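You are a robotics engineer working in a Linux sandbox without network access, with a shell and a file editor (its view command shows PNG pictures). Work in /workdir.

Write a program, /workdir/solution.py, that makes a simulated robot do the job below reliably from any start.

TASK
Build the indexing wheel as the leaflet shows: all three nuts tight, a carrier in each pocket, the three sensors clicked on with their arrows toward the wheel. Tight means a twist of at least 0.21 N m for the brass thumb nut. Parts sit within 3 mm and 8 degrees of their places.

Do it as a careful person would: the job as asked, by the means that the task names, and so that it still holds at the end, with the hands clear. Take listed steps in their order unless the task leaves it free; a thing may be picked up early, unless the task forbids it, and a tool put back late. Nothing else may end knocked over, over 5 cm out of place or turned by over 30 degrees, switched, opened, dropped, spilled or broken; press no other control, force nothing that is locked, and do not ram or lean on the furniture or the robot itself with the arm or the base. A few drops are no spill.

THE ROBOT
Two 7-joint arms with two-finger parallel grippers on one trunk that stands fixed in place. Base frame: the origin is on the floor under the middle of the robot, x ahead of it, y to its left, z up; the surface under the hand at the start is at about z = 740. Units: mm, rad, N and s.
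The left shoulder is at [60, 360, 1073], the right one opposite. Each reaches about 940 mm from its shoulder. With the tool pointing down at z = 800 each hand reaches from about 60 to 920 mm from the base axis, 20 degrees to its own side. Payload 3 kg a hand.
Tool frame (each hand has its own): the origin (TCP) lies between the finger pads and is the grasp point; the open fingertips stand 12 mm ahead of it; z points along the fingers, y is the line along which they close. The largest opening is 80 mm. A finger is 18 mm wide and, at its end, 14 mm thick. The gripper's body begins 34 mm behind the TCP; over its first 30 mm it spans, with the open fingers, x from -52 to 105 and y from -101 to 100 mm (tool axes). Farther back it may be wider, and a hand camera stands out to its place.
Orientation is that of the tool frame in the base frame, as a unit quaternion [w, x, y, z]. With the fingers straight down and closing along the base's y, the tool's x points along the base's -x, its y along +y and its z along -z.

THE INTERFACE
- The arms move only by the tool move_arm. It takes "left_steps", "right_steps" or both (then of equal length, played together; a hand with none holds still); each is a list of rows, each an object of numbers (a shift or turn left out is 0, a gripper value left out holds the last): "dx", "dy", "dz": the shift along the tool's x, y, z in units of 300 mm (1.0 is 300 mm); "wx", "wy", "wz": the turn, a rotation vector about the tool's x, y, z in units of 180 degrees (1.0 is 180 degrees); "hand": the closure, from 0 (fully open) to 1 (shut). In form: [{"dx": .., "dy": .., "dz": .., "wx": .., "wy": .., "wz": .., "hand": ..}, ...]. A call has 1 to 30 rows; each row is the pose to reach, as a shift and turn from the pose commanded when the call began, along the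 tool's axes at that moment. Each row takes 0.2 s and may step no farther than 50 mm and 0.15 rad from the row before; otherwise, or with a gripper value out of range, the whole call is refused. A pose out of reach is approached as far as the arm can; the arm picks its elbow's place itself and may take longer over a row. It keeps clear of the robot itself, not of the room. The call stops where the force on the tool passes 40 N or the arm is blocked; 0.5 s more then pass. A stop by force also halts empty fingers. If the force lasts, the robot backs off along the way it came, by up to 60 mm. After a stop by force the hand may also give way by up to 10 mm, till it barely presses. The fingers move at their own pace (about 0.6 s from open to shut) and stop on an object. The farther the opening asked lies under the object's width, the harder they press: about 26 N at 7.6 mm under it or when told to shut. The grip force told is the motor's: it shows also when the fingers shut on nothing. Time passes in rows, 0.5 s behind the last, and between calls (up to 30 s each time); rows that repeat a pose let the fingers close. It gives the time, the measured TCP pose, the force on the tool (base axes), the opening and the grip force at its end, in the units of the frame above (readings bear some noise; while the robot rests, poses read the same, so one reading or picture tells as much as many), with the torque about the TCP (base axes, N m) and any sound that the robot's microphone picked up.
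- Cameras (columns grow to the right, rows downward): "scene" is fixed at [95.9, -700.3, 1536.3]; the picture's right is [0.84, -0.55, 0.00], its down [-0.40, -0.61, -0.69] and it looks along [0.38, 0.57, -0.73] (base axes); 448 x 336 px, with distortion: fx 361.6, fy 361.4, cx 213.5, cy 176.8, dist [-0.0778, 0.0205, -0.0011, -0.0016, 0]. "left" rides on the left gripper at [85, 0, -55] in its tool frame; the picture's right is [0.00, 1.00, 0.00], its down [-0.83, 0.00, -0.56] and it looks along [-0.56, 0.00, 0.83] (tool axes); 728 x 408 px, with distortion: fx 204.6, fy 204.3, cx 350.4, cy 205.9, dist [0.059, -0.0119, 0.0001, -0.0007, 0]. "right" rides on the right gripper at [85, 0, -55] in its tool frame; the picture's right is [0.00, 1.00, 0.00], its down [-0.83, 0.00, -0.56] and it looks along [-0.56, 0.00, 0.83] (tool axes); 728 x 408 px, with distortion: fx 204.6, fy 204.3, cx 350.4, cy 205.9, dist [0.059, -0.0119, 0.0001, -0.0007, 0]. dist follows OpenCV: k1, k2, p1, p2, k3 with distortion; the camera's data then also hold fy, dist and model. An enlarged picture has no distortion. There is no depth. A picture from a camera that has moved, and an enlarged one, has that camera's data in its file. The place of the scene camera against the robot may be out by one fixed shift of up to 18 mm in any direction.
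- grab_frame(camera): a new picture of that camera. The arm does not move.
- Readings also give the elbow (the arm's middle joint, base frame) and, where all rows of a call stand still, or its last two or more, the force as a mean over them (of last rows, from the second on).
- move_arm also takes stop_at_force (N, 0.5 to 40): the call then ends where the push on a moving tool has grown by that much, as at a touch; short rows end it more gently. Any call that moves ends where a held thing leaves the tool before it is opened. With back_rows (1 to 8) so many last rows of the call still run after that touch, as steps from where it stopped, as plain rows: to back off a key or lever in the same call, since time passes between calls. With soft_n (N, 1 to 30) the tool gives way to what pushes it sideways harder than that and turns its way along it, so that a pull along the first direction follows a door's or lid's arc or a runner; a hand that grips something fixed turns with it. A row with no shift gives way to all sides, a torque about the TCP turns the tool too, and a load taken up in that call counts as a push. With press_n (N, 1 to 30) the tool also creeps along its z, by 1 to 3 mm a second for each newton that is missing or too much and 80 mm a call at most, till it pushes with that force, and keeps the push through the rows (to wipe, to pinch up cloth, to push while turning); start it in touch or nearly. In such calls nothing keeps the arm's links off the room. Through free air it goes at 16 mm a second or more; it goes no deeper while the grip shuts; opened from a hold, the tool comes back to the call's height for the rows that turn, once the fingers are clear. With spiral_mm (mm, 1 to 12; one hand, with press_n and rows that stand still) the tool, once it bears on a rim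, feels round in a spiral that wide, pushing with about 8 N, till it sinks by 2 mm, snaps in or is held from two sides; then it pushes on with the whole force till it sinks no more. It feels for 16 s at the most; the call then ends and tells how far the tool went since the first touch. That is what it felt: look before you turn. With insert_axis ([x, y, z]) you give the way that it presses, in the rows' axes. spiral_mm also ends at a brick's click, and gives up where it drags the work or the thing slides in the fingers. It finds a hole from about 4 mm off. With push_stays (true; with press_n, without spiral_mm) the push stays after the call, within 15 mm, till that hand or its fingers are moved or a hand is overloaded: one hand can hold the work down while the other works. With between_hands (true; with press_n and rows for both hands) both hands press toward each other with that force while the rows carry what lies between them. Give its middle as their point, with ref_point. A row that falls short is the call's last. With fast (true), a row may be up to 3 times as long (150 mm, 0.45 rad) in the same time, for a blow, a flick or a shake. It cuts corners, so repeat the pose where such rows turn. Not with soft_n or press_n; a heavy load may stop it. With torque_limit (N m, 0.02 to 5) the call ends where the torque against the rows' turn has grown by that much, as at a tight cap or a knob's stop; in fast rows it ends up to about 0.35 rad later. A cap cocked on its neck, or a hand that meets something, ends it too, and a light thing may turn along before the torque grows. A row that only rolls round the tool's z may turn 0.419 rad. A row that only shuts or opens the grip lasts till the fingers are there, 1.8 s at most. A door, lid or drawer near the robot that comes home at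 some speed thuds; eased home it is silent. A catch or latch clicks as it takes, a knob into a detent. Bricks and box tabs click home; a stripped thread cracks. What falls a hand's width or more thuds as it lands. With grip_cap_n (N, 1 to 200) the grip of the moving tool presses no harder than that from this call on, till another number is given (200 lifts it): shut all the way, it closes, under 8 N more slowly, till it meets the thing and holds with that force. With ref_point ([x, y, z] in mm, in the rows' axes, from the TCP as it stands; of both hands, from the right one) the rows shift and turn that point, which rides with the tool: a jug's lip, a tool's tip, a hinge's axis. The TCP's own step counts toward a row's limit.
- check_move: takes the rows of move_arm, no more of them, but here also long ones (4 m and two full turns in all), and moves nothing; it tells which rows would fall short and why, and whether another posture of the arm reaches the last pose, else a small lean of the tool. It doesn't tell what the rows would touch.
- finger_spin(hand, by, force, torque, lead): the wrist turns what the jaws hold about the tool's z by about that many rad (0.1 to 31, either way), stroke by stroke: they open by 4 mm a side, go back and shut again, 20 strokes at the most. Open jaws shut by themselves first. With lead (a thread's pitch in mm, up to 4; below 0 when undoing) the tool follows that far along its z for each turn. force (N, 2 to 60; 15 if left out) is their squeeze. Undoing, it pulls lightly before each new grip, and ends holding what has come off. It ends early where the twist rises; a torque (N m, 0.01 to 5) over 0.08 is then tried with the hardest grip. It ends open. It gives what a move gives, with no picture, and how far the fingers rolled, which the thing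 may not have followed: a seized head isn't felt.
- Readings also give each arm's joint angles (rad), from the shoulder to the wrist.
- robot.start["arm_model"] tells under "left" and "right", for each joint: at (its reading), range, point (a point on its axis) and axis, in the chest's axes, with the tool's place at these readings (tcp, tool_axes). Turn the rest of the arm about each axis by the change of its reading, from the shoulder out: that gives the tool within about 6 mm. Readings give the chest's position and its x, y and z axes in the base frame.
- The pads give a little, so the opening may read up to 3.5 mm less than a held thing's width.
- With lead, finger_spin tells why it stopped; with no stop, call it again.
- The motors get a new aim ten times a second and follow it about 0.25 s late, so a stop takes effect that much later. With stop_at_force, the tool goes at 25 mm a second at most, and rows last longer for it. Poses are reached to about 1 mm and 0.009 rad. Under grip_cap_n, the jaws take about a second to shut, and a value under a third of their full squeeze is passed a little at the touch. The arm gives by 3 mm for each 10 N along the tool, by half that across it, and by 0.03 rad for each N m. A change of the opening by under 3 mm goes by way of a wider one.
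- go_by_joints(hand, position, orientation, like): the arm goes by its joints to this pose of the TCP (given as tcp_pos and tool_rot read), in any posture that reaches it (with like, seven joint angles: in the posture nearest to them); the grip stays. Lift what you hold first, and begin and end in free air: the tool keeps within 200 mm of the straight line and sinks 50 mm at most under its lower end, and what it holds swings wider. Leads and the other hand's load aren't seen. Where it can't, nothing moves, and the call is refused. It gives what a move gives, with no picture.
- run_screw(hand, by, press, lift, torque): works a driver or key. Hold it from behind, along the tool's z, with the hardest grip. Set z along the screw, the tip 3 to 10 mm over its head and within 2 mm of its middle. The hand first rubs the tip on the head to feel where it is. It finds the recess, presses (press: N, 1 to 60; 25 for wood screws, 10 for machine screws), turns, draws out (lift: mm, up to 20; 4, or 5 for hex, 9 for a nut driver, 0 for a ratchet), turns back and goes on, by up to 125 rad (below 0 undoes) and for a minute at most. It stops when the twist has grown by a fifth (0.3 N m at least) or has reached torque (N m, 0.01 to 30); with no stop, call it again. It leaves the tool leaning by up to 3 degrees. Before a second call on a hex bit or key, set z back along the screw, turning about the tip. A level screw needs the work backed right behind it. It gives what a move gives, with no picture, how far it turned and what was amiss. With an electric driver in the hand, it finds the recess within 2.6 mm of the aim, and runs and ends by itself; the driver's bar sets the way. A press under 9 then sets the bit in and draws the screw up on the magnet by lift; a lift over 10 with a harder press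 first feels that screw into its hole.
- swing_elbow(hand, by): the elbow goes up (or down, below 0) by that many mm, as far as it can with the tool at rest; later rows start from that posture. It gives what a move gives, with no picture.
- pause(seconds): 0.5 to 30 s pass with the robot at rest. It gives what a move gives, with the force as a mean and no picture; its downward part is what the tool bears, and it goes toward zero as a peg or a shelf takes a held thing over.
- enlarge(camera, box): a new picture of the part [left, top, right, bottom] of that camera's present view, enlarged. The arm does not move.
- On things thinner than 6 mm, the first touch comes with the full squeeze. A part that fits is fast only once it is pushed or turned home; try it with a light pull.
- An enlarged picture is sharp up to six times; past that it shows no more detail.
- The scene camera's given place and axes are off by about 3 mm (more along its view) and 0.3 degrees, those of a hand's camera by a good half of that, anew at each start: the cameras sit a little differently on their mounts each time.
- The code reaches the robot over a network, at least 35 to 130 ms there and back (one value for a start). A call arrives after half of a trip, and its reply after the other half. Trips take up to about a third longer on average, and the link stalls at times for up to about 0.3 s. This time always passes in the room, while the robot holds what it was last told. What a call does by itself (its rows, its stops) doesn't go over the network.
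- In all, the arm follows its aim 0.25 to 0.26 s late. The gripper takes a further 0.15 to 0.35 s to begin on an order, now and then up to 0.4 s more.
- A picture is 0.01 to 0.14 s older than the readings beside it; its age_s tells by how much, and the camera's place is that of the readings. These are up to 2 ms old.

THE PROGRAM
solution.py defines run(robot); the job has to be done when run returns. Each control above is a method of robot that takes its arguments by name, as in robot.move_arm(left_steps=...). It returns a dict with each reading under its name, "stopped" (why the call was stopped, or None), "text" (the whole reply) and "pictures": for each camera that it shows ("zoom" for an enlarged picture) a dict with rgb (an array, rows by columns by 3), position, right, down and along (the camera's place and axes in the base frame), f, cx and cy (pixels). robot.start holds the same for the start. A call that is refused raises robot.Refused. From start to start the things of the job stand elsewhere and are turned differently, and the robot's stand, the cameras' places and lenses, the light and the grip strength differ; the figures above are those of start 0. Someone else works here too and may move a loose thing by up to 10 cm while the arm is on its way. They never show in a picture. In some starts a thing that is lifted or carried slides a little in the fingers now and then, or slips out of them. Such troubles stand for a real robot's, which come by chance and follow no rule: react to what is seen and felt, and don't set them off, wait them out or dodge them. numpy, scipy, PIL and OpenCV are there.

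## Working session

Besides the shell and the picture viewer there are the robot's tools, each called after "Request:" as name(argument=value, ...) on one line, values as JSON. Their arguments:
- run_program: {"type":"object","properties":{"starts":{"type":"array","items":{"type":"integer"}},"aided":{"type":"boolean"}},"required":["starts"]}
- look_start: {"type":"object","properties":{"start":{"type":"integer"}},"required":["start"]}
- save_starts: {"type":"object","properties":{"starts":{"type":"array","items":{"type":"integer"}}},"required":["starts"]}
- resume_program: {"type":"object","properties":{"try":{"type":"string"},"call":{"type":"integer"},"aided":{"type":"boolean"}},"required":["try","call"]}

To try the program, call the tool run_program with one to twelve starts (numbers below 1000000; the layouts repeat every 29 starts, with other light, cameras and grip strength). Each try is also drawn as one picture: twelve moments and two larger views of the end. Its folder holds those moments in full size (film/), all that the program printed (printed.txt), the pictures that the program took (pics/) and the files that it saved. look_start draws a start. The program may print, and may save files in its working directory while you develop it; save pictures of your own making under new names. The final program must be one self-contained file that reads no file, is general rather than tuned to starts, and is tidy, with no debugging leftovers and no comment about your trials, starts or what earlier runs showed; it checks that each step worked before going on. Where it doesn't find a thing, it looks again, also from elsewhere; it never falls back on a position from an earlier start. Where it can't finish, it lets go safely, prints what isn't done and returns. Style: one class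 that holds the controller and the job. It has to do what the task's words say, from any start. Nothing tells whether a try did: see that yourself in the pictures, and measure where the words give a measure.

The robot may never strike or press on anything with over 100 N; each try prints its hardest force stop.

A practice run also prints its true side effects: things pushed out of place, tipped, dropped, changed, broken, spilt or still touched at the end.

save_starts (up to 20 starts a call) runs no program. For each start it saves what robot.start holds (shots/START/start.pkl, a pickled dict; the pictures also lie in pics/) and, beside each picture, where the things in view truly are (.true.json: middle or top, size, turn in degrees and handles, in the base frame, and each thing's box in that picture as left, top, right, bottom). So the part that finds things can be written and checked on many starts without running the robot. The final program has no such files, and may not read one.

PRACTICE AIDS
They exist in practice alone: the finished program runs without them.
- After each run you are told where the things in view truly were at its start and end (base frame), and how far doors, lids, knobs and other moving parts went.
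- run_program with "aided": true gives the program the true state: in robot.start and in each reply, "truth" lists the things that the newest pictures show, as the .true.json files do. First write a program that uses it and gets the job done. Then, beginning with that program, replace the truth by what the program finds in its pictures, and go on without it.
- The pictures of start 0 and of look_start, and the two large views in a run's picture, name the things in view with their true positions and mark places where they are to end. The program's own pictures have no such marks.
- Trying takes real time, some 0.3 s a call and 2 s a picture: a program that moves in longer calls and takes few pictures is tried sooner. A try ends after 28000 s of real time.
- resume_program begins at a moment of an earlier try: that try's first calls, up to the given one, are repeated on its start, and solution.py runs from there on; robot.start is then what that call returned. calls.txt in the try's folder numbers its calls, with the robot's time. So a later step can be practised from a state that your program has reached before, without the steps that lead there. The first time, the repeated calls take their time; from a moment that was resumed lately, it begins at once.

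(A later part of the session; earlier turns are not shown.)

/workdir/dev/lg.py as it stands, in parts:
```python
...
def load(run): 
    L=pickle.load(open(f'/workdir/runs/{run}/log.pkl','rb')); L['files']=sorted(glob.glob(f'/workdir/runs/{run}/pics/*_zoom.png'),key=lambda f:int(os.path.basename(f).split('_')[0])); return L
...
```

```bash
cd /workdir && sed -n 360,690p src/e_builder.py
```

```text
                    score, seen = self.examine(kind, part[:3, 3])
                    if score > 0.5:
                        part[:] = seen
                    known.append(part)
            if self.missing(kind) > 0:
                self.find_stray(views, kind)
            if self.missing(kind) <= 0:
                return
        if not self.at_hand(kind):
            raise LookupError(f"no {kind} is to be seen")

    # ---------------------------------------------------------------------------- planning

    def parts(self):
        return self.loose + [(kind, self.plate @ place) for kind, place in self.fitted]

    def obstacles(self, without):
        """Points on everything but the part whose pose is `without`."""
        return np.vstack([surroundings(self.leaflet, self.sides), apply(self.plate, PLATE_SURFACE)]
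                         + [apply(place, SURFACES[kind]) for kind, place in self.parts()
                            if place is not without])

    def plan(self, part, grips, goals):
        """The easiest (effort, hand, grip, width, goal) that takes the part to one of the goals."""
        obstacles = self.obstacles(part)
        at_part, at_goal = (obstacles[np.linalg.norm(obstacles[:, :2] - place[:2, 3], axis=1) < 320]
                            for place in (part, goals[0]))
        picks = []
        for hand, (grip, width) in itertools.product(SIDE, grips):
            tool = part @ grip
            setbacks = sum(2 + 3 * (hand == other) + 5 * (angle_between(tool, earlier) < 0.4)
                           for other, earlier in self.tried if distance(tool, earlier) < 15)
            picks.append((effort(hand, tool, width + 12, at_part) + 0.4 * (hand != self.hand)
                          + setbacks + np.linalg.norm(grip[:2, 3]) / 10, hand, grip, width))
        best = (np.inf, None, None, None, None)
        for picking, hand, grip, width in sorted(picks, key=lambda pick: pick[0]):
            if picking + 1.5 >= best[0]:
                break
            for goal in goals:
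                turn = abs(wrist_roll(hand, goal @ grip) - wrist_roll(hand, part @ grip))
                total = picking + effort(hand, goal @ grip, width + 6, at_goal) + 0.1 * turn
                if total < best[0]:
                    best = (total, hand, grip, width, goal)
        return best

    def free_spots(self, kind, near):
        """Spots with room for a part: first those on the same side of the plate, by their room."""
        x, y = self.plate[:2, 3]
        lanes = np.arange(170, 380, 20) * (1 if near[1, 3] > y else -1)
        spots = lattice(np.arange(435, x + 90, 20), y + np.r_[lanes, -lanes], [TABLE_Z])
        room, _ = KDTree(self.obstacles(near)[:, :2]).query(spots[:, :2])
        order = np.lexsort((-room, (spots[:, 1] - y) * lanes[0] < 0))
        return spots[order][room[order] >= min(room.max(), abs(SURFACES[kind][:, :2]).max() + 16)]

    # ---------------------------------------------------------------------------- handling

    def reach(self, kind, part, hand, grip, width):
        """Puts the open fingers around the part, after a look; gives the pose that it saw."""
        self.use(hand)
        self.tried.append((hand, part @ grip))
        self.trail = [part[:2, 3]]
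        self.travel(raised(part @ grip, 55), width + 12)
        found, share = refine([self.look_at_part(kind, part, 14)], kind, part, 3)
        self.note("pick", kind, hand, part[:2, 3], found[:2, 3] - part[:2, 3], share, keep=(kind, part))  #dev
        if share < 0.55 or distance(found, part) > 8:
            raise RuntimeError(f"the {kind} is no longer where it was")
        if not (self.feel(raised(found @ grip, 5), 4, 6) and self.feel(found @ grip, 1, 6)):
            raise RuntimeError(f"something keeps the fingers from the {kind}")
        return found

    def pick(self, kind, part, hand, grip, width):
        """Grips the part, and notes how the camera sees it sit while it hasn't yet been moved."""
        found = self.reach(kind, part, hand, grip, width)
        tool = self.tool()
        held = self.grip(0)
        self.note("grip", float(held), width, tool[:3, 3] - (found @ grip)[:3, 3])  #dev
        if not width - 7 < held < width + 2.5:
            self.grip(width + 12)
            raise RuntimeError(f"the fingers missed the {kind}")
        self.loose = [entry for entry in self.loose if entry[1] is not part]
        hold = np.linalg.inv(tool) @ found
        hold[1, 3] -= (hold @ grip)[1, 3]    # the fingers centre the part
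        self.held, self.hold, self.squint = kind, hold, np.zeros(3)
        if stands(found) and self.measure_hold() and angle_between(hold, self.hold) < 0.1:
            self.squint = np.clip(((self.hold - hold) @ grip)[:3, 3], -1.2, 1.2)
        self.hold = nudged(self.hold, -self.squint)

    def measure_hold(self):
        """Looks how the part sits in the fingers; tells whether that could be seen."""
        place = self.tool() @ self.hold
        view = self.look_at_part(self.held, place, 10)
        if self.hidden(view, apply(place, KINDS[self.held]["face"])).any():
            return False
        hold, share = match_hold(view, self.held, nudged(self.hold, self.squint))
        self.note("hold", hold[:3, 3] - self.squint - self.hold[:3, 3], Rotation.from_matrix(hold[:3, :3] @ self.hold[:3, :3].T).as_rotvec() * 1000, share, keep=(self.held, self.hold))  #dev
        if share > 0.5:
            self.hold = nudged(hold, -self.squint)
        return share > 0.5

    def release(self, opening):
        self.held = None
        self.grip(opening)

    def set_down(self, goal):
        """Puts the held part on the table."""
        target = goal @ np.linalg.inv(self.hold)
        self.travel(raised(target, 40))
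        self.trail = [goal[:2, 3]]
        self.feel(raised(target, -2), 3, 4)
        self.release(self.read("width") + 12)

    def put_aside(self):
        """Puts the held part on the table, turned so that it is easiest for the arm."""
        obstacles, grip = self.obstacles(None), np.linalg.inv(self.hold)
        rest = min(rests(self.held), key=lambda rest: (rest @ grip)[2, 2])
        goals = [turn @ rest for spot in self.free_spots(self.held, pose(SHOULDER[self.hand]))[:10]
                 for turn in turned(spot)]
        self.set_down(min(goals, key=lambda goal: effort(
            self.hand, raised(goal @ grip, 5), self.read("width") + 12, obstacles)))

    def shift(self, kind, part, options):
        """Moves the part by the first possible one of the (grips, goals); tells whether it did."""
        for grips, goals in options:
            cost, *grasp, goal = self.plan(part, grips, goals) if goals else (np.inf, None)
            if cost < np.inf:
                self.note("SHIFT", kind, cost, grasp[0], "lean", (part @ grasp[1])[2, 0], (goal @ grasp[1])[2, 0], goal[:3, 3], goal[2, 2])  #dev
                self.pick(kind, part, *grasp)
                self.set_down(goal)
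                return True
        return False

    def relay(self, kind, part):
        """Moves a part that can't be taken straight to its place to where there is room."""
        grips, spots = top_grips(kind, np.arange(-3, 4) * 0.15, 40), self.free_spots(kind, part)
        if not self.shift(kind, part, ((grips, turned(spot)) for spot in spots[::8])):
            cost, *grasp, _ = self.plan(part, skew_grips(kind), [part])
            self.note("SKEW", kind, cost, grasp[0])  #dev
            if cost == np.inf:
                raise RuntimeError(f"no hand can get at the {kind}")
            self.reach(kind, part, *grasp)
            self.grip(self.grip(0) + 12)

    def right(self, kind, part):
        """Tips a fallen part a quarter turn upward, or lays it where that can be done."""
        def tipping(spot, fallen=part):
            return (fallen_grips(kind, fallen, TIPPING_LEANS),
                    [turn @ rest for rest, turn in itertools.product(tipped(kind, fallen), turned(spot))])

        def laying(spot):
            goals = [turn @ rested(kind, part) for turn in turned(spot)]
            rated = [(self.plan(goal, *tipping(spot, goal))[0], goal) for goal in goals]
            least = min(cost for cost, _ in rated)
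            return (fallen_grips(kind, part, (0, -0.3, 0.3)),
                    [goal for cost, goal in rated if cost < least + 2])

        spots = self.free_spots(kind, part)
        if not self.shift(kind, part, itertools.chain(map(tipping, spots), map(laying, spots[::3]))):
            raise RuntimeError(f"no hand can get at the fallen {kind}")

    def lower(self, goal, clear, searching):
        """Feels the held part down to the goal from `clear` mm over it; tells whether it went on."""
        leeway = {"nut": 10.5, "sensor": 1.2, "scanner": 1.2}.get(self.held, 4)
        target = goal @ np.linalg.inv(self.hold)
        if not self.feel(raised(target, clear + 2), 2, 4):
            return False
        self.note("above", self.tool()[:3, 3] - raised(target, clear + 2)[:3, 3])  #dev
        if self.feel(raised(target, max(clear - 8, 0)), 1.5, 6):
            self.feel(raised(target, -0.8), 3.5, 7)
        short = self.tool()[2, 3] - target[2, 3]
        self.note("lower", self.tool()[:3, 3] - target[:3, 3], self.read("contact_force"), self.reading["stopped"])  #dev
        if short > leeway and searching:
            self.play([self.aim] * 2, press_n=8, spiral_mm=3)
            self.note("SPIRAL", self.tool()[:3, 3] - target[:3, 3], self.read("contact_force"), remarks(self.reading))  #dev
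            self.move(raised(placed(self.aim, *target[:2, 3]), 1))
        self.measure_hold()
        miss = np.linalg.inv(goal) @ self.tool() @ self.hold
        self.note("miss", miss[:3, 3], miss[:2, 2] * 1000)  #dev
        return (apply(miss, KINDS[self.held]["edges"][:, 0] * (1, 1, 0))[:, 2].max() < leeway + 2
                and (self.held != "carrier" or np.linalg.norm(miss[:2, 3]) < 1.6))

    def clicked(self):
        """Presses the held sensor home, and tells whether it then stands a light pull."""
        home = self.aim
        self.feel(raised(home, -8), 1, 12)
        self.note("press", self.tool()[:3, 3] - home[:3, 3], self.read("contact_force"), self.reading["stopped"])  #dev
        home = self.tool()
        self.feel(raised(home, 5), 0.6, 3)
        self.note("pull", self.tool()[:3, 3] - home[:3, 3], self.read("contact_force"), self.reading["stopped"])  #dev
        if self.tool()[2, 3] > home[2, 3] + 2:
            return False
        self.feel(raised(home, -5), 1, 8)
        return True

    def insert(self, place, entry):
        """Brings the held part to its place on the plate, over something `entry` mm high."""
        clear = entry - place[2, 3]
        for attempt in range(4):
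            self.check_plate(self.plate @ place @ np.linalg.inv(self.hold))
            self.travel(raised(self.plate @ place @ np.linalg.inv(self.hold), clear + 14))
            if not self.measure_hold() or self.hold[2, 2] > -np.cos(0.2):
                raise RuntimeError(f"the {self.held} sits askew in the fingers")
            if self.lower(self.plate @ place, clear, searching=self.held != "rail" or attempt > 1):
                if self.held not in ("sensor", "scanner") or self.clicked():
                    return
            self.note("AGAIN")  #dev
            self.feel(raised(self.aim, 25), 4, 12)
        raise RuntimeError(f"the {self.held} would not go on")

    def snug(self):
        """Turns the held nut on in small steps, and gives the greatest steady twist."""
        twists, greatest = [0, 0], 0
        while len(twists) < 14 and greatest < FIRM:
            self.roll(0.05)
            twists.append(self.read("wrist_torque")[2])
            greatest = max(greatest, np.median(twists[-3:]))
        self.note("snug", greatest, np.array(twists[2:]))  #dev
        return greatest

    def tighten(self, seat):
        """Screws the nut down by half turns; `seat` is where the TCP ends on the tight nut."""
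        side, flat = SIDE[self.hand], np.pi / 6
        rise, yaw = self.aim[2, 3] - seat[2], heading(self.aim)
        yaw += flat * round(wrap(azimuth(self.hand, self.aim) + np.pi * (2 - side) / 4 - yaw) / flat)
        twists = []
        for stroke in range(30):
            self.release(40)
            start = tool_pose(seat + (0, 0, max(0.5, rise - stroke * PITCH / 2)), yaw)
            self.roll(side * (wrist_roll(self.hand, self.aim) - wrist_roll(self.hand, start)))
            self.move(start)
            if self.grip(0) < 24:
                self.grip(40)
                raise RuntimeError("the nut came off its thread")
            if not self.roll(np.pi, torque_limit=0.2):
                twists.append(self.snug())
                if twists[-1] > FIRM or sum(twist > TIGHT for twist in twists) > 1:
                    self.note("tight", stroke, rise, self.tool()[:3, 3] - seat)  #dev
                    return
        raise LookupError("the nut turns without getting tight")

    def inspect(self, kind, place):
        """Looks, from more than one side if need be, whether the part sits in its place."""
        above = self.aim
        for turn in np.copysign((0, 0.7, 1.4), SIDE[self.hand] * wrist_roll(self.hand, above)):
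            if turn:
                self.check_plate(above)
                self.travel(above @ pose(yaw=turn))
            goal = self.plate @ place
            found, share = refine([self.look_at_part(kind, goal, 12)], kind, goal, 2)
            self.note("inspect", found[:2, 3] - goal[:2, 3], turn_between(goal, found)[2], share, keep=(kind, goal))  #dev
            if share > 0.5 and distance(found, goal) < 3:
                return
        raise RuntimeError(f"the {kind} is not in its place")

    # ----------------------------------------------------------------------------- the job

    def fit(self, kind, place, entry, slide):
        """One attempt at a step of the leaflet; tells whether the step is now done."""
        parts = self.at_hand(kind)
        parts = [part for part in parts if part[2, 3] > TABLE_Z + 1][:1] or parts    # strays first
        if not parts:
            return False
        if not stands(parts[0]):
            self.right(kind, parts[0])
            return False
        goals = [self.plate @ place @ pose((0, 0, slide), yaw)
                 for yaw in np.radians(range(0, 360, KINDS[kind]["period"] or 15))]
        plan, part = min(((self.plan(part, top_grips(kind), goals), part) for part in parts),
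                         key=lambda option: option[0][0])
        if plan[0] == np.inf:
            self.relay(kind, part)
            return False
        _, hand, grip, width, goal = plan
        self.note("plan", kind, hand, plan[0], heading(part @ grip), heading(goal @ grip))  #dev
        place = raised(np.linalg.inv(self.plate) @ goal, -slide)
        self.pick(kind, part, hand, grip, width)
        self.insert(raised(place, slide), entry)
        self.trail = [goal[:2, 3]]
        if kind == "nut":
            self.tighten((self.plate @ place @ grip)[:3, 3])
        self.release(width + 6)
        self.withdraw()
        self.inspect(kind, place)
        self.fitted.append((kind, place))
        return True

    def clear_hand(self):
        if self.held:
            self.put_aside()
        self.withdraw()

    def complete(self, kind, *step):
        """Does a step of the leaflet, sorting out after each attempt that didn't finish it."""
        self.trail, self.tried = [], []
        trouble = f"the {kind} can't be taken to its place"
        for attempt in range(14):
            try:
                if attempt:
                    self.clear_hand()
                    self.search(kind)
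                if self.fit(kind, *step):
                    return
            except (RuntimeError, self.robot.Refused) as error:
                trouble = str(error)
                self.note("TROUBLE", trouble, self.tool()[:3, 3])  #dev
        raise LookupError(trouble)

    def build(self):
        troubles = (LookupError, RuntimeError, self.robot.Refused)
        try:
            if self.leaflet is None:  #dev
                self.survey()  #dev
            #final self.survey()
            for step in STEPS:
                if step is not STEPS[len(self.fitted)]: continue  #dev
                self.snapshot()  #dev
                self.complete(*step)
        except troubles as error:
            self.note("GAVEUP", traceback.format_exc()[-400:].replace("\n", "|"))  #dev
            print(f"Stopped: {error}. Not done:", ", ".join(s[0] for s in STEPS[len(self.fitted):]))
        for _ in range(3):
            try:
                self.clear_hand()
                return self.park()
            except troubles as error:
                print(f"The {self.hand} hand is not yet clear: {error}")


def run(robot):
    Builder(robot).build()
```

```bash
cd /workdir && ls dev runs | head -120 && cat dev/build.py && cat dev/sim.py
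```

```text
dev:
base0.py
build.py
c1.py
c2.py
cal.py
cal009.pkl
cal2.py
cal3.py
calls.py
ed.py
ef.py
feat.py
feat2.py
h1.py
h2.py
ik.py
lg.py
mont.py
n.sh
ortho.py
p1.py
p2.py
p3.py
q7.py
r1.py
s1.py
s2.py
s3.py
s4.py
s5.py
show.py
sim.py
st.py
stats.py
survey_body.py
t1.py
tail.py
tile.py
tri.py
x1.py
x2.py
x3.py
x4.py
x4v.py
x5.py
x6.py
x7.py
x8.py
y1.py
y2.py
y3.py

runs:
002_start1
004_start1
005_start1
006_start1
007_start1
008_start19
009_start0
009_start10
009_start12
009_start14
009_start20
009_start7
010_start0
010_start12
010_start7
011_start0
012_start0
012_start1
012_start10
012_start12
012_start2
012_start20
012_start21
012_start26
012_start3
012_start4
012_start5
012_start7
013_start0
014_start0
015_start3
016_start3
017_start0
018_start10
018_start11
018_start12
018_start13
018_start2
018_start20
018_start26
018_start3
018_start6
018_start7
018_start8
018_start9
019_start10
019_start11
020_start11
021_start11
022_start0
022_start11
022_start20
022_start26
022_start7
022_start9
023_start14
023_start15
023_start16
023_start17
023_start18
023_start19
023_start22
023_start23
023_start24
023_start25
023_start27
"""build.py [final] [stop=N] [resume=RUN:STEP] [exp=file]"""
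import sys,glob,pickle,base64,re
opt=dict((a.split('=')+[1])[:2] for a in sys.argv[1:])
src=''.join(open(f).read() for f in sorted(glob.glob('/workdir/src/*.py')))
if 'final' in opt:
    src=''.join(l for l in src.splitlines(True) if not l.rstrip().endswith('#dev'))
    src=re.sub(r'#final ?','',src)
else:
    res=None
    if 'resume' in opt:
        r,k=opt['resume'].split(':'); c,st=pickle.load(open(f'/workdir/runs/{r}/log.pkl','rb'))['snaps'][int(k)]
        res=base64.b64encode(pickle.dumps(st)).decode(); print('resume at call',c)
    src+=f"\nSTOP_AT={opt.get('stop')}\nRESUME={res!r}\n"+open('/workdir/dev/tail.py').read()
    if 'exp' in opt: src+=open(opt['exp']).read()
open(opt.get('out','/workdir/solution.py'),'w').write(src)
compile(src,'s','exec'); print(len(src.splitlines()),'lines')
"""offline kinematic run of the job from a survey snapshot: sim.py [shuffle=N] [drop=P] runs/DIR..."""
import sys,time,traceback; sys.path.insert(0,'/workdir/dev')
from ik import *
import lg
opt=dict(a.split('=') for a in sys.argv[1:] if '=' in a)
def ik(h,q,T):
    for k in range(6): q=step(h,q,T)
    return q
HIST=[]
class Fake:
    class Refused(Exception): pass
class Sim(Builder):
    def note(s,*a,keep=None):
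        if a[0].isupper(): s.notes.append(f'#{len(s.fitted)} '+' '.join(f'{x:.2f}' if isinstance(x,float) else str(x) for x in a))
    def snapshot(s): pass
    def tool(s): return s.T[s.hand]
    def read(s,n): return {'joint angles':s.q[s.hand],'width':np.array(s.w),'contact_force':np.zeros(3),'elbow':np.zeros(3)}[n]
    def worst(s,k,v):
        if v<s.W.get(k,(1e9,))[0]: s.W[k]=(v,len(s.fitted),s.hand[0],[f.name for f in traceback.extract_stack()[-7:-3] if f.name not in('move','fit','complete','build')],s.tool()[:3,3].round().tolist())
    def check(s,obs):
        h=s.hand; q=s.q[h]; r=AM[h]['range']; m=np.minimum(q-r[:,0],r[:,1]-q); P=fk(h,q)[1]
        for j in range(7): s.worst(f'q{j+1}',m[j])
        if h=='left': s.worst('elbow',405-P[3][1])
        s.worst('gap',clearances(s.tool(),s.w,obs).min())
        if 'trace' in opt:
            HIST.append(' '.join(map(str,([f.name for f in traceback.extract_stack()[-5:-3]],h,s.tool()[:3,3].round(),s.tool()[:3,2],round(heading(s.tool()),2),q,P[3][1].round()))))
            if m.min()<-.1: print('\n'.join(HIST[-int(opt['trace']):])); sys.exit()
        # forearm against leaflet
        arm=np.linspace(P[3],P[5],12); loc=apply(np.linalg.inv(s.leaflet@LEAFLET_SHEET),arm); s.worst('arm',np.linalg.norm(np.maximum(abs(loc)-(150,210,0),0),axis=1).min()-60)
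    def play(s,poses,opening=None,**o):
        obs=s.obstacles(s.target); h=s.hand; s.ncalls+=1
        if opening is not None: s.w=opening or s.want
        for T in poses:
            if distance(T,s.T[h])>50 or angle_between(T,s.T[h])>(.15 if distance(T,s.T[h])>.01 else .419): s.notes.append('REFUSED')
            s.q[h]=step(h,s.q[h],T); s.T[h]=s.aim=T; s.rows+=1; s.check(obs[np.linalg.norm(obs[:,:2]-T[:2,3],axis=1)<330])
        if s.held and s.slip and s.aim[2,3]>870:
            k=s.held; s.held=None; s.slip=False; tree=KDTree(s.obstacles(None)[:,:2])
            while True:
                xy=s.trail[0]+rng.normal(0,35,2)
                if tree.query(xy)[0]>25 and xy[0]>s.plate[0,3]-230 and xy[1]<500: break
            R=rests(k); s.loose.append((k,pose((*xy,TABLE_Z),rng.uniform(0,7))@R[rng.integers(1,len(R))])); raise RuntimeError(f'drop {k} {xy.round()} {s.loose[-1][1][2,:3].round()}')
        return True
    def go_by_joints(s,T,like):
        h=s.hand; q1=ik(h,np.array(like,float),T); obs=s.obstacles(None); s.nj+=1
        for q in np.linspace(s.q[h],q1,6): s.q[h]=q; s.T[h]=fk(h,q)[0]; s.check(obs)
        s.T[h]=s.aim=T
    def look(s,*a): return None
    look_at=look
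    def hidden(s,v,p): return np.zeros(len(p),bool)
    def take_stock(s,v): pass
    def search(s,kind):
        for p in s.trail: s.look_around(p)
        if HEADSTAND in KINDS[kind]['falls'] or not stands(s.loose[-1][1]):
            k,P=s.loose[-1]; s.examine(k,(P-rested(k,P))[:3,3])
    def measure_hold(s): return True
    def reach(s,kind,part,hand,grip,width):
        s.target=part; s.want=width; r=Builder.reach(s,kind,part,hand,grip,width)
        if traceback.extract_stack()[-2].name=='relay':
            g=min(top_grips(kind,off_centre=40),key=lambda g:distance(g[0],grip)+angle_between(g[0],grip))[0]; part[:]=part@grip@np.linalg.inv(g)
        return r
    def pick(s,kind,part,*a):
        Builder.pick(s,kind,part,*a); s.slip=stands(part) and len(s.tried)==1 and bool(KINDS[kind]['falls']) and rng.random()<float(opt.get('drop',0))
    def set_down(s,goal):
        k=s.held; Builder.set_down(s,goal); mid=apply(goal,(0,0,KINDS[k]['height']/2)); R=rests(k)
        if KINDS[k]['period']<90: R=[r@pose(yaw=y) for r in R for y in np.arange(4)*np.pi/2]
        s.loose.append((k,min((pose((*mid[:2],TABLE_Z),y)@r for r in R for y in np.arange(0,6.3,.03)),key=lambda P:-np.trace(P[:3,:3].T@goal[:3,:3]))))
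    def clicked(s): return True
    def roll(s,a,**o): Builder.roll(s,a); return 'torque_limit' not in o
    def snug(s): return .3
lg.refine=lambda v,k,g,s:(g,1); lg.match_plate=lambda v,g,a,b:(g,1); lg.in_sight=lambda v,p:np.ones(len(p),bool); lg.match_stray=lambda v,k,s:(1,pose(s)); lg.SCORES.append(''); lg.traceback=traceback
for d in [a for a in sys.argv[1:] if '=' not in a]:
  for n in range(int(opt.get('shuffle',1))):
    rng=np.random.default_rng([n,int(opt.get('seed',0)),int(d.split('start')[1])])
    S=pickle.load(open(d+'/log.pkl','rb'))['snaps'][0][1]; b=Sim.__new__(Sim); vars(b).update(S)
    b.robot=Fake; b.q={h:np.array(b.reading[h+'_joint angles']) for h in SIDE}; b.T={h:toolof(b.reading,h) for h in SIDE}; b.aim=b.tool()
    b.w=80; b.W={}; b.notes=[]; b.target=None; b.slip=False; b.rows=b.ncalls=b.nj=0; t=time.time()
    if 'shuffle' in opt:
        b.loose=[(k,p@pose(yaw=rng.uniform(0,7))) for k,p in b.loose]
    b.build()
    lim=dict(elbow=5,gap=.6,arm=30)
    print(d[5:],n,len(b.fitted),f'{time.time()-t:.0f}s rows {b.rows} calls {b.ncalls} gbj {b.nj}',flush=True)
    for k,v in b.W.items():
        if v[0]<lim.get(k,.03): print('    !',k,round(v[0],2),*v[1:])
    for x in b.notes:
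        if 'v' in opt or not ('EXAMINE' in x or 'SHIFT' in x or 'drop' in x): print('     ',x[:200])
```

```bash
cd /workdir && cat dev/lg.py dev/s5.py dev/c2.py dev/x8.py dev/x7.py dev/ed.py dev/n.sh
```

```text
import sys,pickle,glob,os; sys.path.insert(0,'/workdir')
exec(''.join(open(f).read() for f in sorted(glob.glob('/workdir/src/*.py'))))
np.set_printoptions(precision=2,suppress=True,linewidth=200)
def load(run): 
    L=pickle.load(open(f'/workdir/runs/{run}/log.pkl','rb')); L['files']=sorted(glob.glob(f'/workdir/runs/{run}/pics/*_zoom.png'),key=lambda f:int(os.path.basename(f).split('_')[0])); return L
def view(L,i):
    v=dict(L['views'][i]); rgb=cv2.imread(L['files'][i])[:,:,::-1] if 'jpg' not in v else cv2.imdecode(v['jpg'],1)
    v['rgb']=rgb; v['log']=cv2.GaussianBlur(np.log(rgb+np.float32(25)),(0,0),.7); return v
def draw(v,edges=None,label=''):
    im=v['rgb'][:,:,::-1].copy()
    if edges is not None:
        for p,s in zip(project(v,edges[:,0]),in_sight(v,edges[:,0])): cv2.circle(im,tuple(np.rint(p*8).astype(int).tolist()),10,(0,255,0) if s else (0,0,255),-1,cv2.LINE_AA,3)
    cv2.putText(im,label,(3,24),0,.9,(0,255,255),2); return im
def tile(ims,cols,sc,out='/workdir/v/a.png'):
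    ims=[cv2.resize(i,(int(728*sc),int(409*sc)),interpolation=cv2.INTER_AREA) for i in ims]
    ims+=[ims[0]*0]*(-len(ims)%cols)
    cv2.imwrite(out,np.vstack([np.hstack(ims[i:i+cols]) for i in range(0,len(ims),cols)]))
if __name__=='__main__':
    ims=[]
    for a in sys.argv[3:]:
        if 'start' in a: L=load(a); r=a
        else: ims.append(draw(view(L,int(a)),label=r[9:]+':'+a))
    tile(ims,int(sys.argv[1]),float(sys.argv[2]))
import sys,time; sys.path.insert(0,'/workdir/dev')
from lg import *
Builder.note=lambda s,*a,**k:None
for d in sys.argv[1:]:
    L=load(d[5:]); S=L['snaps'][0][1]; b=Builder.__new__(Builder); vars(b).update(S); old=b.loose; b.loose=[]
    n=int([x for x in L['notes'] if ' stock ' in x][0].split()[1][1:]); t=time.time()
    b.take_stock([view(L,i+n-22) for i in (7,8,9,10,11,18,19,20,21,22)])
    print(d[5:],len(b.loose),[k for k in KINDS if b.missing(k)],max(min(distance(p,q) for k2,q in old if k2==k) for k,p in b.loose).round(2),round(time.time()-t),flush=True)
import sys,time; sys.path.insert(0,'/workdir/dev')
from lg import *
out=[]
for d in sorted(glob.glob('runs/018*')+glob.glob('runs/023*')):
    L=load(d[5:]); S=L['snaps'][0][1]; b=Builder.__new__(Builder); vars(b).update(S)
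    if d.endswith('023_start28'): b.loose+=[('wheel',pose((549,231,740),np.radians(-88))),('wheel',pose((599,402,740),np.radians(-172)))]
    n=int([x for x in L['notes'] if ' stock ' in x][0].split()[1][1:])
    for cal,idx in (((1,2,3,4,5,6),(7,8,9,10,11)),((12,13,14,15,16,17),(18,19,20,21,22))):
        pts=apply(b.plate,lattice(range(-100,101,10),range(-90,91,10),[0])); vs=[view(L,i+n-22) for i in cal]
        white=np.median(np.vstack([sample(v['log'],project(v,pts[in_sight(v,pts)])) for v in vs])@np.array([[1,-1,0],[0,-1,1],[1/3]*3]).T,axis=0)
        for i in idx:
            v=view(L,i+n-22); T=b.table(12); T=T[in_sight(v,T)&~b.hidden(v,T)]; M=np.array([[1,-1,0],[0,-1,1],[1/3]*3]).T
            tab=np.median(sample(v['log'],project(v,T))@M,axis=0); med=np.median((v['log'][::4,::4]@M).reshape(-1,3),axis=0)
            for k,p in b.loose:
                f=apply(p,KINDS[k]['face'])
                if (in_sight(v,f)&~b.hidden(v,f)).all(): out.append((d[5:],i,k,np.median(sample(v['log'],project(v,f))@M,axis=0),tab,white,med))
pickle.dump(out,open('/tmp/tones.pkl','wb'))

def EXPERIMENT(b):
    part=b.at_hand('rail')[0]; b.use('right')
    for force,dy,turn,lean in ((5,30,0,.15),(3,-30,0,.15),(8,-30,0,.15),(5,0,.3,.15),(5,30,-.3,.15)):
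        obs=b.obstacles(part)
        tools=[part@fingers_over(s[:2],10,np.radians(y),lean) for s in KINDS['rail']['face'] for y in range(0,360,5)]
        go=lambda T,s:nudged(part,(0,s*dy,0),(0,0,s*turn))@np.linalg.inv(part)@T
        cost=lambda T:max(effort('right',go(T,s),0,obs) for s in (0,.5,1))
        T=min(tools,key=cost); print('cost',cost(T),T[:3,3],heading(T))
        if cost(T)==np.inf: continue
        b.travel(raised(T,55),0); b.feel(raised(T,5),4,6); b.feel(raised(T,-3),0.8,3)
        print('touch',b.tool()[:3,3],b.read('contact_force'))
        b.play([b.aim]*3+route(b.hand,b.aim,[go(b.aim,s) for s in np.arange(1,9)/8],5),press_n=force)
        print('drag',b.tool()[:3,3],b.read('contact_force'),b.reading['stopped'])
        b.withdraw(); b.grip(80)
        v=b.look_at(level(arc(80,part[:2,3]+(0,dy/2),corners=9),TABLE_Z),5)
        sc,found=max((rate([v],'rail',nudged(part,(0,d*dy,0),(0,0,t*turn))) for d in np.linspace(0,1,8) for t in np.linspace(0,1,5)),key=lambda o:o[0])
        print('moved',force,dy,turn,(found-part)[:2,3],turn_between(part,found)[2],sc); part[:]=found

def EXPERIMENT(b):
    b.survey(); rng=np.random.default_rng(int(b.plate[0,3]))
    LOG['drops']=[]
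    for kind,onplate in (('spacer',0),('carrier',0),('sensor',0),('scanner',0),('nut',0),('carrier',0),('sensor',1),('spacer',1)):
      try:
        parts=[p for k,p in b.loose if k==kind and p[2,3]==TABLE_Z]
        best=(np.inf,)
        for part in parts:
            spot=b.free_spot(part)[0][:3,3] if not onplate else apply(b.plate,(-60,0,0) if kind=='sensor' else (0,55,0))
            for hand in SIDE:
                for grip,w in top_grips(kind):
                    e=effort(hand,part@grip,w+12,b.obstacles(part))+3*(SIDE[hand]*part[1,3]<0)
                    if e<best[0]: best=(e,part,hand,grip,w,spot)
        e,part,hand,grip,w,spot=best
        b.pick(kind,part,hand,grip,w)
        az=azimuth(hand,pose(spot)); h={'carrier':52,'nut':70}.get(kind,36)+25*onplate
        b.travel(tool_pose(spot+(0,0,150),az,0.3))
        b.move(tool_pose(spot+(0,0,150),az,0.95),tool_pose(spot+(0,0,h),az,0.95))
        b.release(70); b.move(raised(b.aim,150))
        b.note('dropped',kind,spot,np.arccos(-b.tool()[2,2]))
        b.look_around(spot[:2]); LOG['drops'].append((kind,spot,len(LOG['views'])-1))
        b.loose.append((kind,pose(spot+(0,0,.01))))
      except RuntimeError as e: b.note('TROUBLE',e); b.clear_hand()
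    b.loose=[e for e in b.loose if e[1][2,3]==TABLE_Z]
    for hand in sorted(SIDE,key=lambda h:h!=b.hand): b.use(hand); b.scan()
    b.snapshot()
class Ed:
    def __init__(s,n): s.p=f'/workdir/src/{n}.py'; s.s=open(s.p).read()
    def rep(s,a,b,n=1):
        assert s.s.count(a)==n,(s.s.count(a),a); s.s=s.s.replace(a,b); s.save()
    def cut(s,a,b,new):
        assert s.s.count(a)==1,(s.s.count(a),a); i=s.s.index(a); j=s.s.index(b,i) if b else len(s.s); s.s=s.s[:i]+new+s.s[j:]; s.save()
    def save(s): open(s.p,'w').write(s.s)
A,B,C,D,E=[Ed(n) for n in ('a_head','b_model','c_kinds','d_find','e_builder')]
#!/bin/bash
# n.sh run pattern
grep -E "$2" runs/$1/notes.txt | sed -E 's/stopped in row ([0-9]+) \((left|right) hand\):/@\1/g; s/the force on the tool changed by as much as was asked; the commanded pose now lies on the row.s line, as far along as the tool got/TOUCH/g; s/; the commanded pose is now the measured one//g; s/ t[0-9]+ / /; s/\[.stopped.*$//; s/ +/ /g' | cut -c1-${3:-190}
```

```bash
cd /workdir && cat dev/tail.py && python3 - <<'E'
import pickle,numpy as np
np.set_printoptions(precision=2,suppress=True,linewidth=200)
out=pickle.load(open('/tmp/tones.pkl','rb'))
print(len(out))
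for k in dict.fromkeys(o[2] for o in out):
    a=np.array([o[3]-o[5] for o in out if o[2]==k]); l=np.array([o[3][2]-o[6][2] for o in out if o[2]==k])
    print(k.ljust(8),len(a),'r',np.percentile(a[:,0],[0,5,25,50,75,95,100]),'b',np.percentile(a[:,1],[0,5,25,50,75,95,100]),'l',np.percentile(l,[0,5,50,95,100]))
a=np.array([o[4]-o[5] for o in out]); print('table','r',np.percentile(a[:,0],[0,5,25,50,75,95,100]),'b',np.percentile(a[:,1],[0,5,25,50,75,95,100]))
a=np.array([o[5] for o in out]); print('white','r',np.percentile(a[:,0],[0,5,25,50,75,95,100]),'b',np.percentile(a[:,1],[0,5,25,50,75,95,100]),np.percentile(a[:,2],[0,5,25,50,75,95,100]))
E
```

```text
import pickle, time, traceback, base64, copy, re
np.set_printoptions(precision=2, suppress=True, linewidth=200)
LOG = dict(calls=[], views=[], notes=[], snaps={}, keep=[])
STATE_KEYS = None
def remarks(reply):
    return " | ".join(l for l in reply["text"].split("\n") if l and not re.match(r"(t:|left_|right_|chest |stopped:|(left|right) joints allow)", l))
def _record(self, control, arguments, reply):
    LOG["calls"].append((control, {k: (len(v) if k.endswith("steps") else v) for k, v in arguments.items()},
                         {k: v for k, v in reply.items() if k not in ("pictures", "text")}, remarks(reply)))
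    r = remarks(reply)
    if control == "move_arm" and ("reach" in r or "thud" in r or "leant" in r or (reply["stopped"] and "stop_at_force" not in arguments and "press_n" not in arguments and "torque_limit" not in arguments) or "crack" in r):
        self.note("REMARK", reply["stopped"], r[:300])
def _record_view(self, hand, view):
    LOG["views"].append(dict({k: v for k, v in view.items() if k != "log"}, hand=hand, call=len(LOG["calls"])))
def _note(self, *a, keep=None):
    s = " ".join(f"{x:.2f}" if isinstance(x, float) else str(x) for x in a)
    LOG["notes"].append(f"c{len(LOG['calls'])} v{len(LOG['views'])-1} t{self.reading['t']:.0f} #{len(self.fitted)} {s}")
    if keep is not None: LOG["keep"].append((a[0], len(LOG["views"]) - 1, keep))
def _snapshot(self):
    LOG["snaps"][len(self.fitted)] = (len(LOG["calls"]), copy.deepcopy({k: v for k, v in vars(self).items() if k not in ("robot",)}))
    if STOP_AT is not None and len(self.fitted) >= STOP_AT: raise KeyboardInterrupt
Builder.record, Builder.record_view, Builder.note, Builder.snapshot = _record, _record_view, _note, _snapshot
def run(robot):
    t = time.time()
    if RESUME:
        b = Builder.__new__(Builder); vars(b).update(pickle.loads(base64.b64decode(RESUME))); b.robot = robot
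        b.reading.update(robot.start)
    else:
        b = Builder(robot)
    try:
        EXPERIMENT(b) if "EXPERIMENT" in globals() else b.build()
    except KeyboardInterrupt:
        pass
    except BaseException:
        b.note("CRASH", traceback.format_exc()); print(traceback.format_exc()[-300:])
    for v in LOG["snaps"].values(): v[1]["reading"].pop("pictures", None)
    pickle.dump(LOG, open("log.pkl", "wb"))
    open("notes.txt", "w").write("\n".join(LOG["notes"]) + "\n")
    print("fitted", len(b.fitted), "sim", round(b.reading["t"]), "real", round(time.time() - t), [n.split()[3] + n.split()[4] for n in LOG["notes"] if n.split()[4].isupper()][:20])
1548
carrier  271 r [-0.06 -0.    0.01  0.01  0.01  0.03  0.03] b [-0.09  0.    0.02  0.03  0.04  0.07  0.1 ] l [0.08 0.14 0.36 0.5  0.55]
ring     80 r [-0.91 -0.84 -0.78 -0.72 -0.64 -0.47 -0.41] b [-0.55 -0.52 -0.5  -0.46 -0.42 -0.35 -0.3 ] l [-0.75 -0.51 -0.31 -0.08  0.04]
spacer   348 r [-0.08 -0.06 -0.02 -0.01 -0.01 -0.    0.01] b [-0.1  -0.04 -0.01 -0.    0.01  0.04  0.06] l [0.04 0.25 0.49 0.63 0.71]
nut      224 r [-0.12 -0.07  0.13  0.18  0.19  0.19  0.22] b [-0.75 -0.73 -0.68 -0.65 -0.6  -0.08 -0.  ] l [-0.46 -0.41 -0.13  0.61  0.8 ]
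sensor   160 r [0.44 0.49 0.63 0.69 0.71 0.74 0.75] b [-0.67 -0.61 -0.53 -0.47 -0.39 -0.23 -0.2 ] l [-0.64 -0.57 -0.34 -0.01  0.09]
rail     157 r [-0.04 -0.03 -0.03 -0.02 -0.02 -0.01 -0.  ] b [-0.04 -0.03 -0.02  0.    0.03  0.06  0.16] l [-0.94 -0.86 -0.59 -0.18 -0.06]
scanner  83 r [-0.03 -0.02 -0.02 -0.01 -0.    0.01  0.02] b [0.04 0.06 0.11 0.17 0.2  0.24 0.27] l [-0.86 -0.67 -0.47 -0.12 -0.08]
collar   76 r [-0.16 -0.07 -0.02 -0.01 -0.    0.    0.02] b [-0.07 -0.04 -0.02 -0.01  0.02  0.04  0.05] l [-0.33 -0.26 -0.04  0.64  0.76]
wheel    149 r [0.08 0.09 0.1  0.11 0.11 0.12 0.12] b [0.17 0.31 0.33 0.35 0.36 0.37 0.38] l [-0.39 -0.33 -0.13  0.39  0.43]
table r [0.03 0.04 0.04 0.04 0.05 0.05 0.06] b [-0.14 -0.13 -0.12 -0.11 -0.07 -0.06 -0.06]
white r [-0.02  0.    0.05  0.07  0.09  0.13  0.21] b [-0.03 -0.01  0.01  0.04  0.05  0.1   0.12] [4.88 4.94 5.04 5.11 5.18 5.28 5.42]
```

```bash
cd /workdir && cat dev/y3.py dev/y1.py; for r in 023_start14 023_start15 023_start25 023_start27; do echo $r; dev/n.sh $r 'EXAMINE|TROUBLE|SHIFT' 230; done
```

```text
import sys,time; sys.path.insert(0,'/workdir/dev')
from lg import *
ims=[]
for s in (7,20,26):
    L=load(f'022_start{s}')
    for tag,i,k in L['keep']:
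        if tag in('pick','hold') and k[0]=='carrier' and len(ims)<4:
            v=view(L,i); P=k[1] if tag=='pick' else v['tool']@k[1]
            P,sh=refine([v],'carrier',P,2)
            e=apply(P,outline(3,*[(arc(R),z) for R,z in eval(sys.argv[1])]))
            ims.append(draw(v,e,f'{s} {tag}'))
tile(ims,2,1)
import sys,time; sys.path.insert(0,'/workdir/dev')
from lg import *
ims=[]
for s in sys.argv[1:]:
    L=load(f'022_start{s}'); 
    if not L['snaps']: continue
    b=Builder.__new__(Builder); vars(b).update(L['snaps'][0][1])
    for kind,spot,i in L['drops']:
        v=view(L,i); t=time.time(); SCORES.clear()
        places=np.vstack([lattice(b.plate[0,3]+np.arange(-250,400,2),np.arange(-678,550,2),[TABLE_Z]),apply(b.plate,lattice(np.arange(-110,111,2),np.arange(-104,105,2),[0]))])
        places=places[KDTree([p[:3,3] for k,p in b.loose]).query(places)[0]>17]
        sp=suspects([v],kind,places,b.hidden); sc=list(SCORES)
        print(s,i,kind,round(time.time()-t,1),[(x.round().tolist(),round(float(c),2)) for x,c in zip(sp,sc)])
        e=None
        if sp:
            q,P=match_stray([v],kind,sp[0]); e=apply(P,visible_edges(kind,P,v)); print('    ',str(SCORES[-1][:3]).replace('np.float64',''))
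        im=draw(v,e)[:,160:569].copy(); cv2.putText(im,f'{s}:{i} {kind}',(3,24),0,.9,(0,255,255),2); ims.append(cv2.resize(im,(270,270),interpolation=cv2.INTER_AREA))
ims+=[ims[0]*0]*(-len(ims)%7)
cv2.imwrite('/workdir/v/a.png',np.vstack([np.hstack(ims[i:i+7]) for i in range(0,len(ims),7)]))
023_start14
c194 v46 #4 SHIFT rail 8.01 right lean -0.30 -0.30 [ 435. -350.02 740. ] 1.00
c243 v55 #5 SHIFT rail 18.76 left lean -0.15 -0.15 [535. 249.98 740. ] 1.00
c623 v102 #12 TROUBLE the nut slipped out of the fingers [527.5 -83. 889.5]
c654 v109 #12 EXAMINE nut [ 497.94 -139.79 740. ] 4 [ 498.12 -139.97 740. ] [((0.83), [0.0, 0.0, 1.0], [0.0, 0.0]), ((0.82), [0.0, 0.0, 1.0], [0.0, 0.0]), ((0.82), [0.0, 0.0, 1.0], [0.0, 0.0]), ((0.81), [0.0, 0.0, 1.0], [0.0, 0.0]
023_start15
c486 v77 #9 TROUBLE something keeps the fingers from the wheel [541.4 414.3 764.8]
c555 v90 #11 SHIFT collar 6.79 left lean 0.30 0.30 [555. 349.86 740. ] 1.00
c883 v138 #18 SHIFT sensor 4.54 right lean -0.00 -0.00 [ 435. -350.14 740. ] 1.00
c921 v145 #18 EXAMINE sensor [ 435.33 -349.34 740. ] 4 [ 435.7 -349.53 772. ] [((0.89), [-0.0, 0.0, -1.0], [0.0, -0.0]), ((0.89), [-0.0, 0.0, -1.0], [-0.0, 0.0]), ((0.77), [0.0, 0.0, 1.0], [0.0, 0.0]), ((0.44), [-0.0, 0.0, -1.0], 
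c921 v145 #18 SHIFT sensor 10.58 right lean -0.52 0.78 [ 450.88 -350.08 754.48] -0.12
c960 v150 #18 EXAMINE sensor [ 433.91 -350.26 740. ] 3 [ 449.96 -350.46 750.7 ] [((0.74), [1.0, 0.0, 0.0], [-1.0, -0.0]), ((0.74), [-1.0, 0.0, 0.0], [-1.0, -0.0]), ((0.73), [-1.0, 0.0, 0.0], [1.0, 0.0]), ((0.69), [1.0, 0.0, 0.0], 
c960 v150 #18 SHIFT sensor 9.25 right lean -0.00 -0.00 [ 419. -350.29 750.7 ] 0.00
c995 v155 #18 EXAMINE sensor [ 434.94 -349.58 740. ] 3 [ 451.28 -349.82 750.7 ] [((0.77), [-1.0, 0.0, 0.0], [-1.0, -0.0]), ((0.77), [1.0, 0.0, 0.0], [-1.0, -0.0]), ((0.72), [1.0, 0.0, 0.0], [1.0, 0.0]), ((0.71), [-1.0, 0.0, 0.0], 
c995 v155 #18 SHIFT sensor 14.26 right lean -0.00 -0.00 [ 419. -350.31 750.7 ] 0.00
c1030 v160 #18 EXAMINE sensor [ 433.88 -350.45 740. ] 3 [ 417.83 -350.7 750.7 ] [((0.78), [-1.0, 0.0, 0.0], [1.0, -0.0]), ((0.77), [-1.0, 0.0, 0.0], [-1.0, 0.0]), ((0.76), [1.0, 0.0, 0.0], [-1.0, 0.0]), ((0.72), [1.0, 0.0, 0.0], [
c1030 v160 #18 SHIFT sensor 25.04 right lean 0.78 -0.52 [ 436.93 -350.14 741.29] 0.99
c1068 v166 #18 EXAMINE sensor [ 438.11 -349.82 740. ] 4 [ 438.34 -349.83 772. ] [((0.88), [-0.0, 0.0, -1.0], [-0.0, -0.0]), ((0.87), [-0.0, 0.0, -1.0], [0.0, 0.0]), ((0.8), [0.0, 0.0, 1.0], [0.0, 0.0]), ((0.51), [-0.0, 0.0, -1.0],
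c1068 v166 #18 SHIFT sensor 34.66 right lean -0.52 0.78 [ 450.88 -349.94 754.48] -0.12
c1107 v171 #18 EXAMINE sensor [ 431.88 -349.68 740. ] 3 [ 415.63 -350.12 750.7 ] [((0.78), [-1.0, 0.0, 0.0], [1.0, 0.0]), ((0.77), [-1.0, 0.0, 0.0], [-1.0, -0.0]), ((0.76), [1.0, 0.0, 0.0], [-1.0, -0.0]), ((0.72), [1.0, 0.0, 0.0],
c1107 v171 #18 SHIFT sensor 39.86 right lean 0.78 -0.52 [ 436.93 -350.11 741.29] 0.99
c1145 v177 #18 EXAMINE sensor [ 437.59 -350. 740. ] 4 [ 437.49 -349.74 772. ] [((0.88), [-0.0, 0.0, -1.0], [-0.0, -0.0]), ((0.87), [-0.0, 0.0, -1.0], [0.0, 0.0]), ((0.77), [0.0, 0.0, 1.0], [0.0, 0.0]), ((0.45), [-0.0, 0.0, -1.0], 
c1145 v177 #18 SHIFT sensor 49.61 right lean -0.52 0.78 [ 450.88 -349.88 754.48] -0.12
c1178 v182 #18 EXAMINE sensor [ 432.96 -349.75 740. ] 3 [ 449.12 -349.57 750.7 ] [((0.78), [-1.0, 0.0, 0.0], [-1.0, -0.0]), ((0.77), [-1.0, 0.0, 0.0], [1.0, 0.0]), ((0.76), [1.0, 0.0, 0.0], [-1.0, -0.0]), ((0.71), [1.0, 0.0, 0.0],
c1178 v182 #18 SHIFT sensor 39.26 right lean -0.00 -0.00 [ 419. -350.5 750.7] 0.00
c1214 v187 #18 EXAMINE sensor [ 434.57 -349.5 740. ] 3 [ 450.84 -349.4 750.7 ] [((0.71), [-1.0, 0.0, 0.0], [-1.0, -0.0]), ((0.71), [1.0, 0.0, 0.0], [-1.0, -0.0]), ((0.68), [-1.0, 0.0, 0.0], [1.0, 0.0]), ((0.66), [1.0, 0.0, 0.0], [
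c1214 v187 #18 SHIFT sensor 44.26 right lean -0.00 -0.00 [ 419. -350.49 750.7 ] 0.00
c1250 v192 #18 EXAMINE sensor [ 434.58 -350.26 740. ] 3 [ 418.47 -350.17 750.7 ] [((0.81), [-1.0, 0.0, 0.0], [1.0, 0.0]), ((0.8), [-1.0, 0.0, 0.0], [-1.0, -0.0]), ((0.79), [1.0, 0.0, 0.0], [-1.0, -0.0]), ((0.75), [1.0, 0.0, 0.0], 
c1250 v192 #18 SHIFT sensor 64.85 right lean 0.78 -0.52 [ 436.93 -350.1 741.29] 0.99
c1287 v198 #18 EXAMINE sensor [ 437.98 -349.17 740. ] 4 [ 437.63 -349.68 740. ] [((0.89), [0.0, 0.0, 1.0], [0.0, 0.0]), ((0.88), [-0.0, 0.0, -1.0], [-0.0, 0.0]), ((0.88), [-0.0, 0.0, -1.0], [0.0, -0.0]), ((0.46), [-1.0, 0.0, 0.0],
023_start25
c829 v130 #18 SHIFT sensor 4.27 right lean -0.00 -0.00 [ 435. -348.98 740. ] 1.00
c862 v136 #18 EXAMINE sensor [ 434.54 -347.71 740. ] 3 [ 434.82 -348.04 772. ] [((0.8), [-0.0, 0.0, -1.0], [0.0, -0.0]), ((0.8), [-0.0, 0.0, -1.0], [-0.0, 0.0]), ((0.79), [0.0, 0.0, 1.0], [0.0, 0.0]), ((0.4), [0.0, 0.0, 1.0], [0.0
c862 v136 #18 SHIFT sensor 3.31 right lean -0.00 -0.00 [ 455. -328.98 772. ] -1.00
c896 v142 #18 EXAMINE sensor [ 454.38 -327.32 740. ] 4 [ 454.37 -327.59 772. ] [((0.81), [-0.0, 0.0, -1.0], [0.0, 0.0]), ((0.81), [-0.0, 0.0, -1.0], [-0.0, -0.0]), ((0.78), [0.0, 0.0, 1.0], [0.0, 0.0]), ((0.43), [0.0, 0.0, 1.0], [
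c896 v142 #18 SHIFT sensor 10.67 right lean -0.52 0.78 [ 450.87 -349.67 754.48] -0.12
c929 v147 #18 EXAMINE sensor [ 432.3 -349.37 740. ] 3 [ 417.02 -348.51 750.7 ] [((0.8), [-1.0, 0.0, 0.0], [1.0, -0.0]), ((0.78), [1.0, 0.0, 0.0], [-1.0, 0.0]), ((0.78), [-1.0, 0.0, 0.0], [-1.0, 0.0]), ((0.72), [1.0, 0.0, 0.0], [1.
c929 v147 #18 SHIFT sensor 15.48 right lean 0.78 -0.52 [ 436.93 -349.06 741.29] 0.99
c966 v153 #18 EXAMINE sensor [ 437.85 -348.86 740. ] 4 [ 437.94 -349.25 772. ] [((0.81), [-0.0, 0.0, -1.0], [-0.0, 0.0]), ((0.81), [0.0, 0.0, 1.0], [0.0, 0.0]), ((0.8), [-0.0, 0.0, -1.0], [0.0, -0.0]), ((0.44), [-0.0, 0.0, -1.0], 
c966 v153 #18 SHIFT sensor 20.18 right lean -0.52 0.78 [ 450.87 -349.59 754.48] -0.12
c1006 v158 #18 EXAMINE sensor [ 431.44 -348.91 740. ] 3 [ 447.21 -349.37 750.7 ] [((0.72), [1.0, 0.0, 0.0], [-1.0, 0.0]), ((0.71), [-1.0, 0.0, 0.0], [1.0, -0.0]), ((0.71), [-1.0, 0.0, 0.0], [-1.0, 0.0]), ((0.65), [1.0, 0.0, 0.0], 
c1006 v158 #18 SHIFT sensor 19.23 right lean -0.00 -0.00 [ 419.01 -348.4 750.7 ] 0.00
c1043 v164 #18 EXAMINE sensor [ 435.16 -349.75 740. ] 4 [ 451.57 -350.19 750.7 ] [((0.79), [-1.0, 0.0, 0.0], [-1.0, 0.0]), ((0.72), [1.0, 0.0, 0.0], [-1.0, 0.0]), ((0.71), [-1.0, 0.0, 0.0], [1.0, -0.0]), ((0.71), [1.0, 0.0, 0.0], 
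c1043 v164 #18 SHIFT sensor 24.24 right lean -0.00 -0.00 [ 419.01 -348.41 750.7 ] 0.00
c1081 v170 #18 EXAMINE sensor [ 435.45 -348.92 740. ] 4 [ 419.36 -347.86 750.7 ] [((0.77), [-1.0, 0.0, 0.0], [1.0, -0.0]), ((0.74), [-1.0, 0.0, 0.0], [-1.0, 0.0]), ((0.74), [1.0, 0.0, 0.0], [-1.0, 0.0]), ((0.71), [1.0, 0.0, 0.0], 
c1081 v170 #18 SHIFT sensor 40.46 right lean 0.78 -0.52 [ 436.93 -349.05 741.29] 0.99
c1118 v176 #18 EXAMINE sensor [ 437.71 -348.42 740. ] 4 [ 438.15 -348.67 740. ] [((0.82), [0.0, 0.0, 1.0], [0.0, 0.0]), ((0.81), [-0.0, 0.0, -1.0], [-0.0, 0.0]), ((0.81), [-0.0, 0.0, -1.0], [0.0, -0.0]), ((0.44), [0.0, 0.0, 1.0], 
023_start27
c261 v60 #6 TROUBLE the nut slipped out of the fingers [397.3 -69.8 889.7]
c294 v67 #6 EXAMINE nut [ 337.54 -115.12 740. ] 4 [ 337.56 -114.8 740. ] [((0.86), [0.0, 0.0, 1.0], [0.0, 0.0]), ((0.86), [0.0, 0.0, 1.0], [0.0, 0.0]), ((0.85), [0.0, 0.0, 1.0], [0.0, 0.0]), ((0.85), [0.0, 0.0, 1.0], [0.0, 0.0]), 
```

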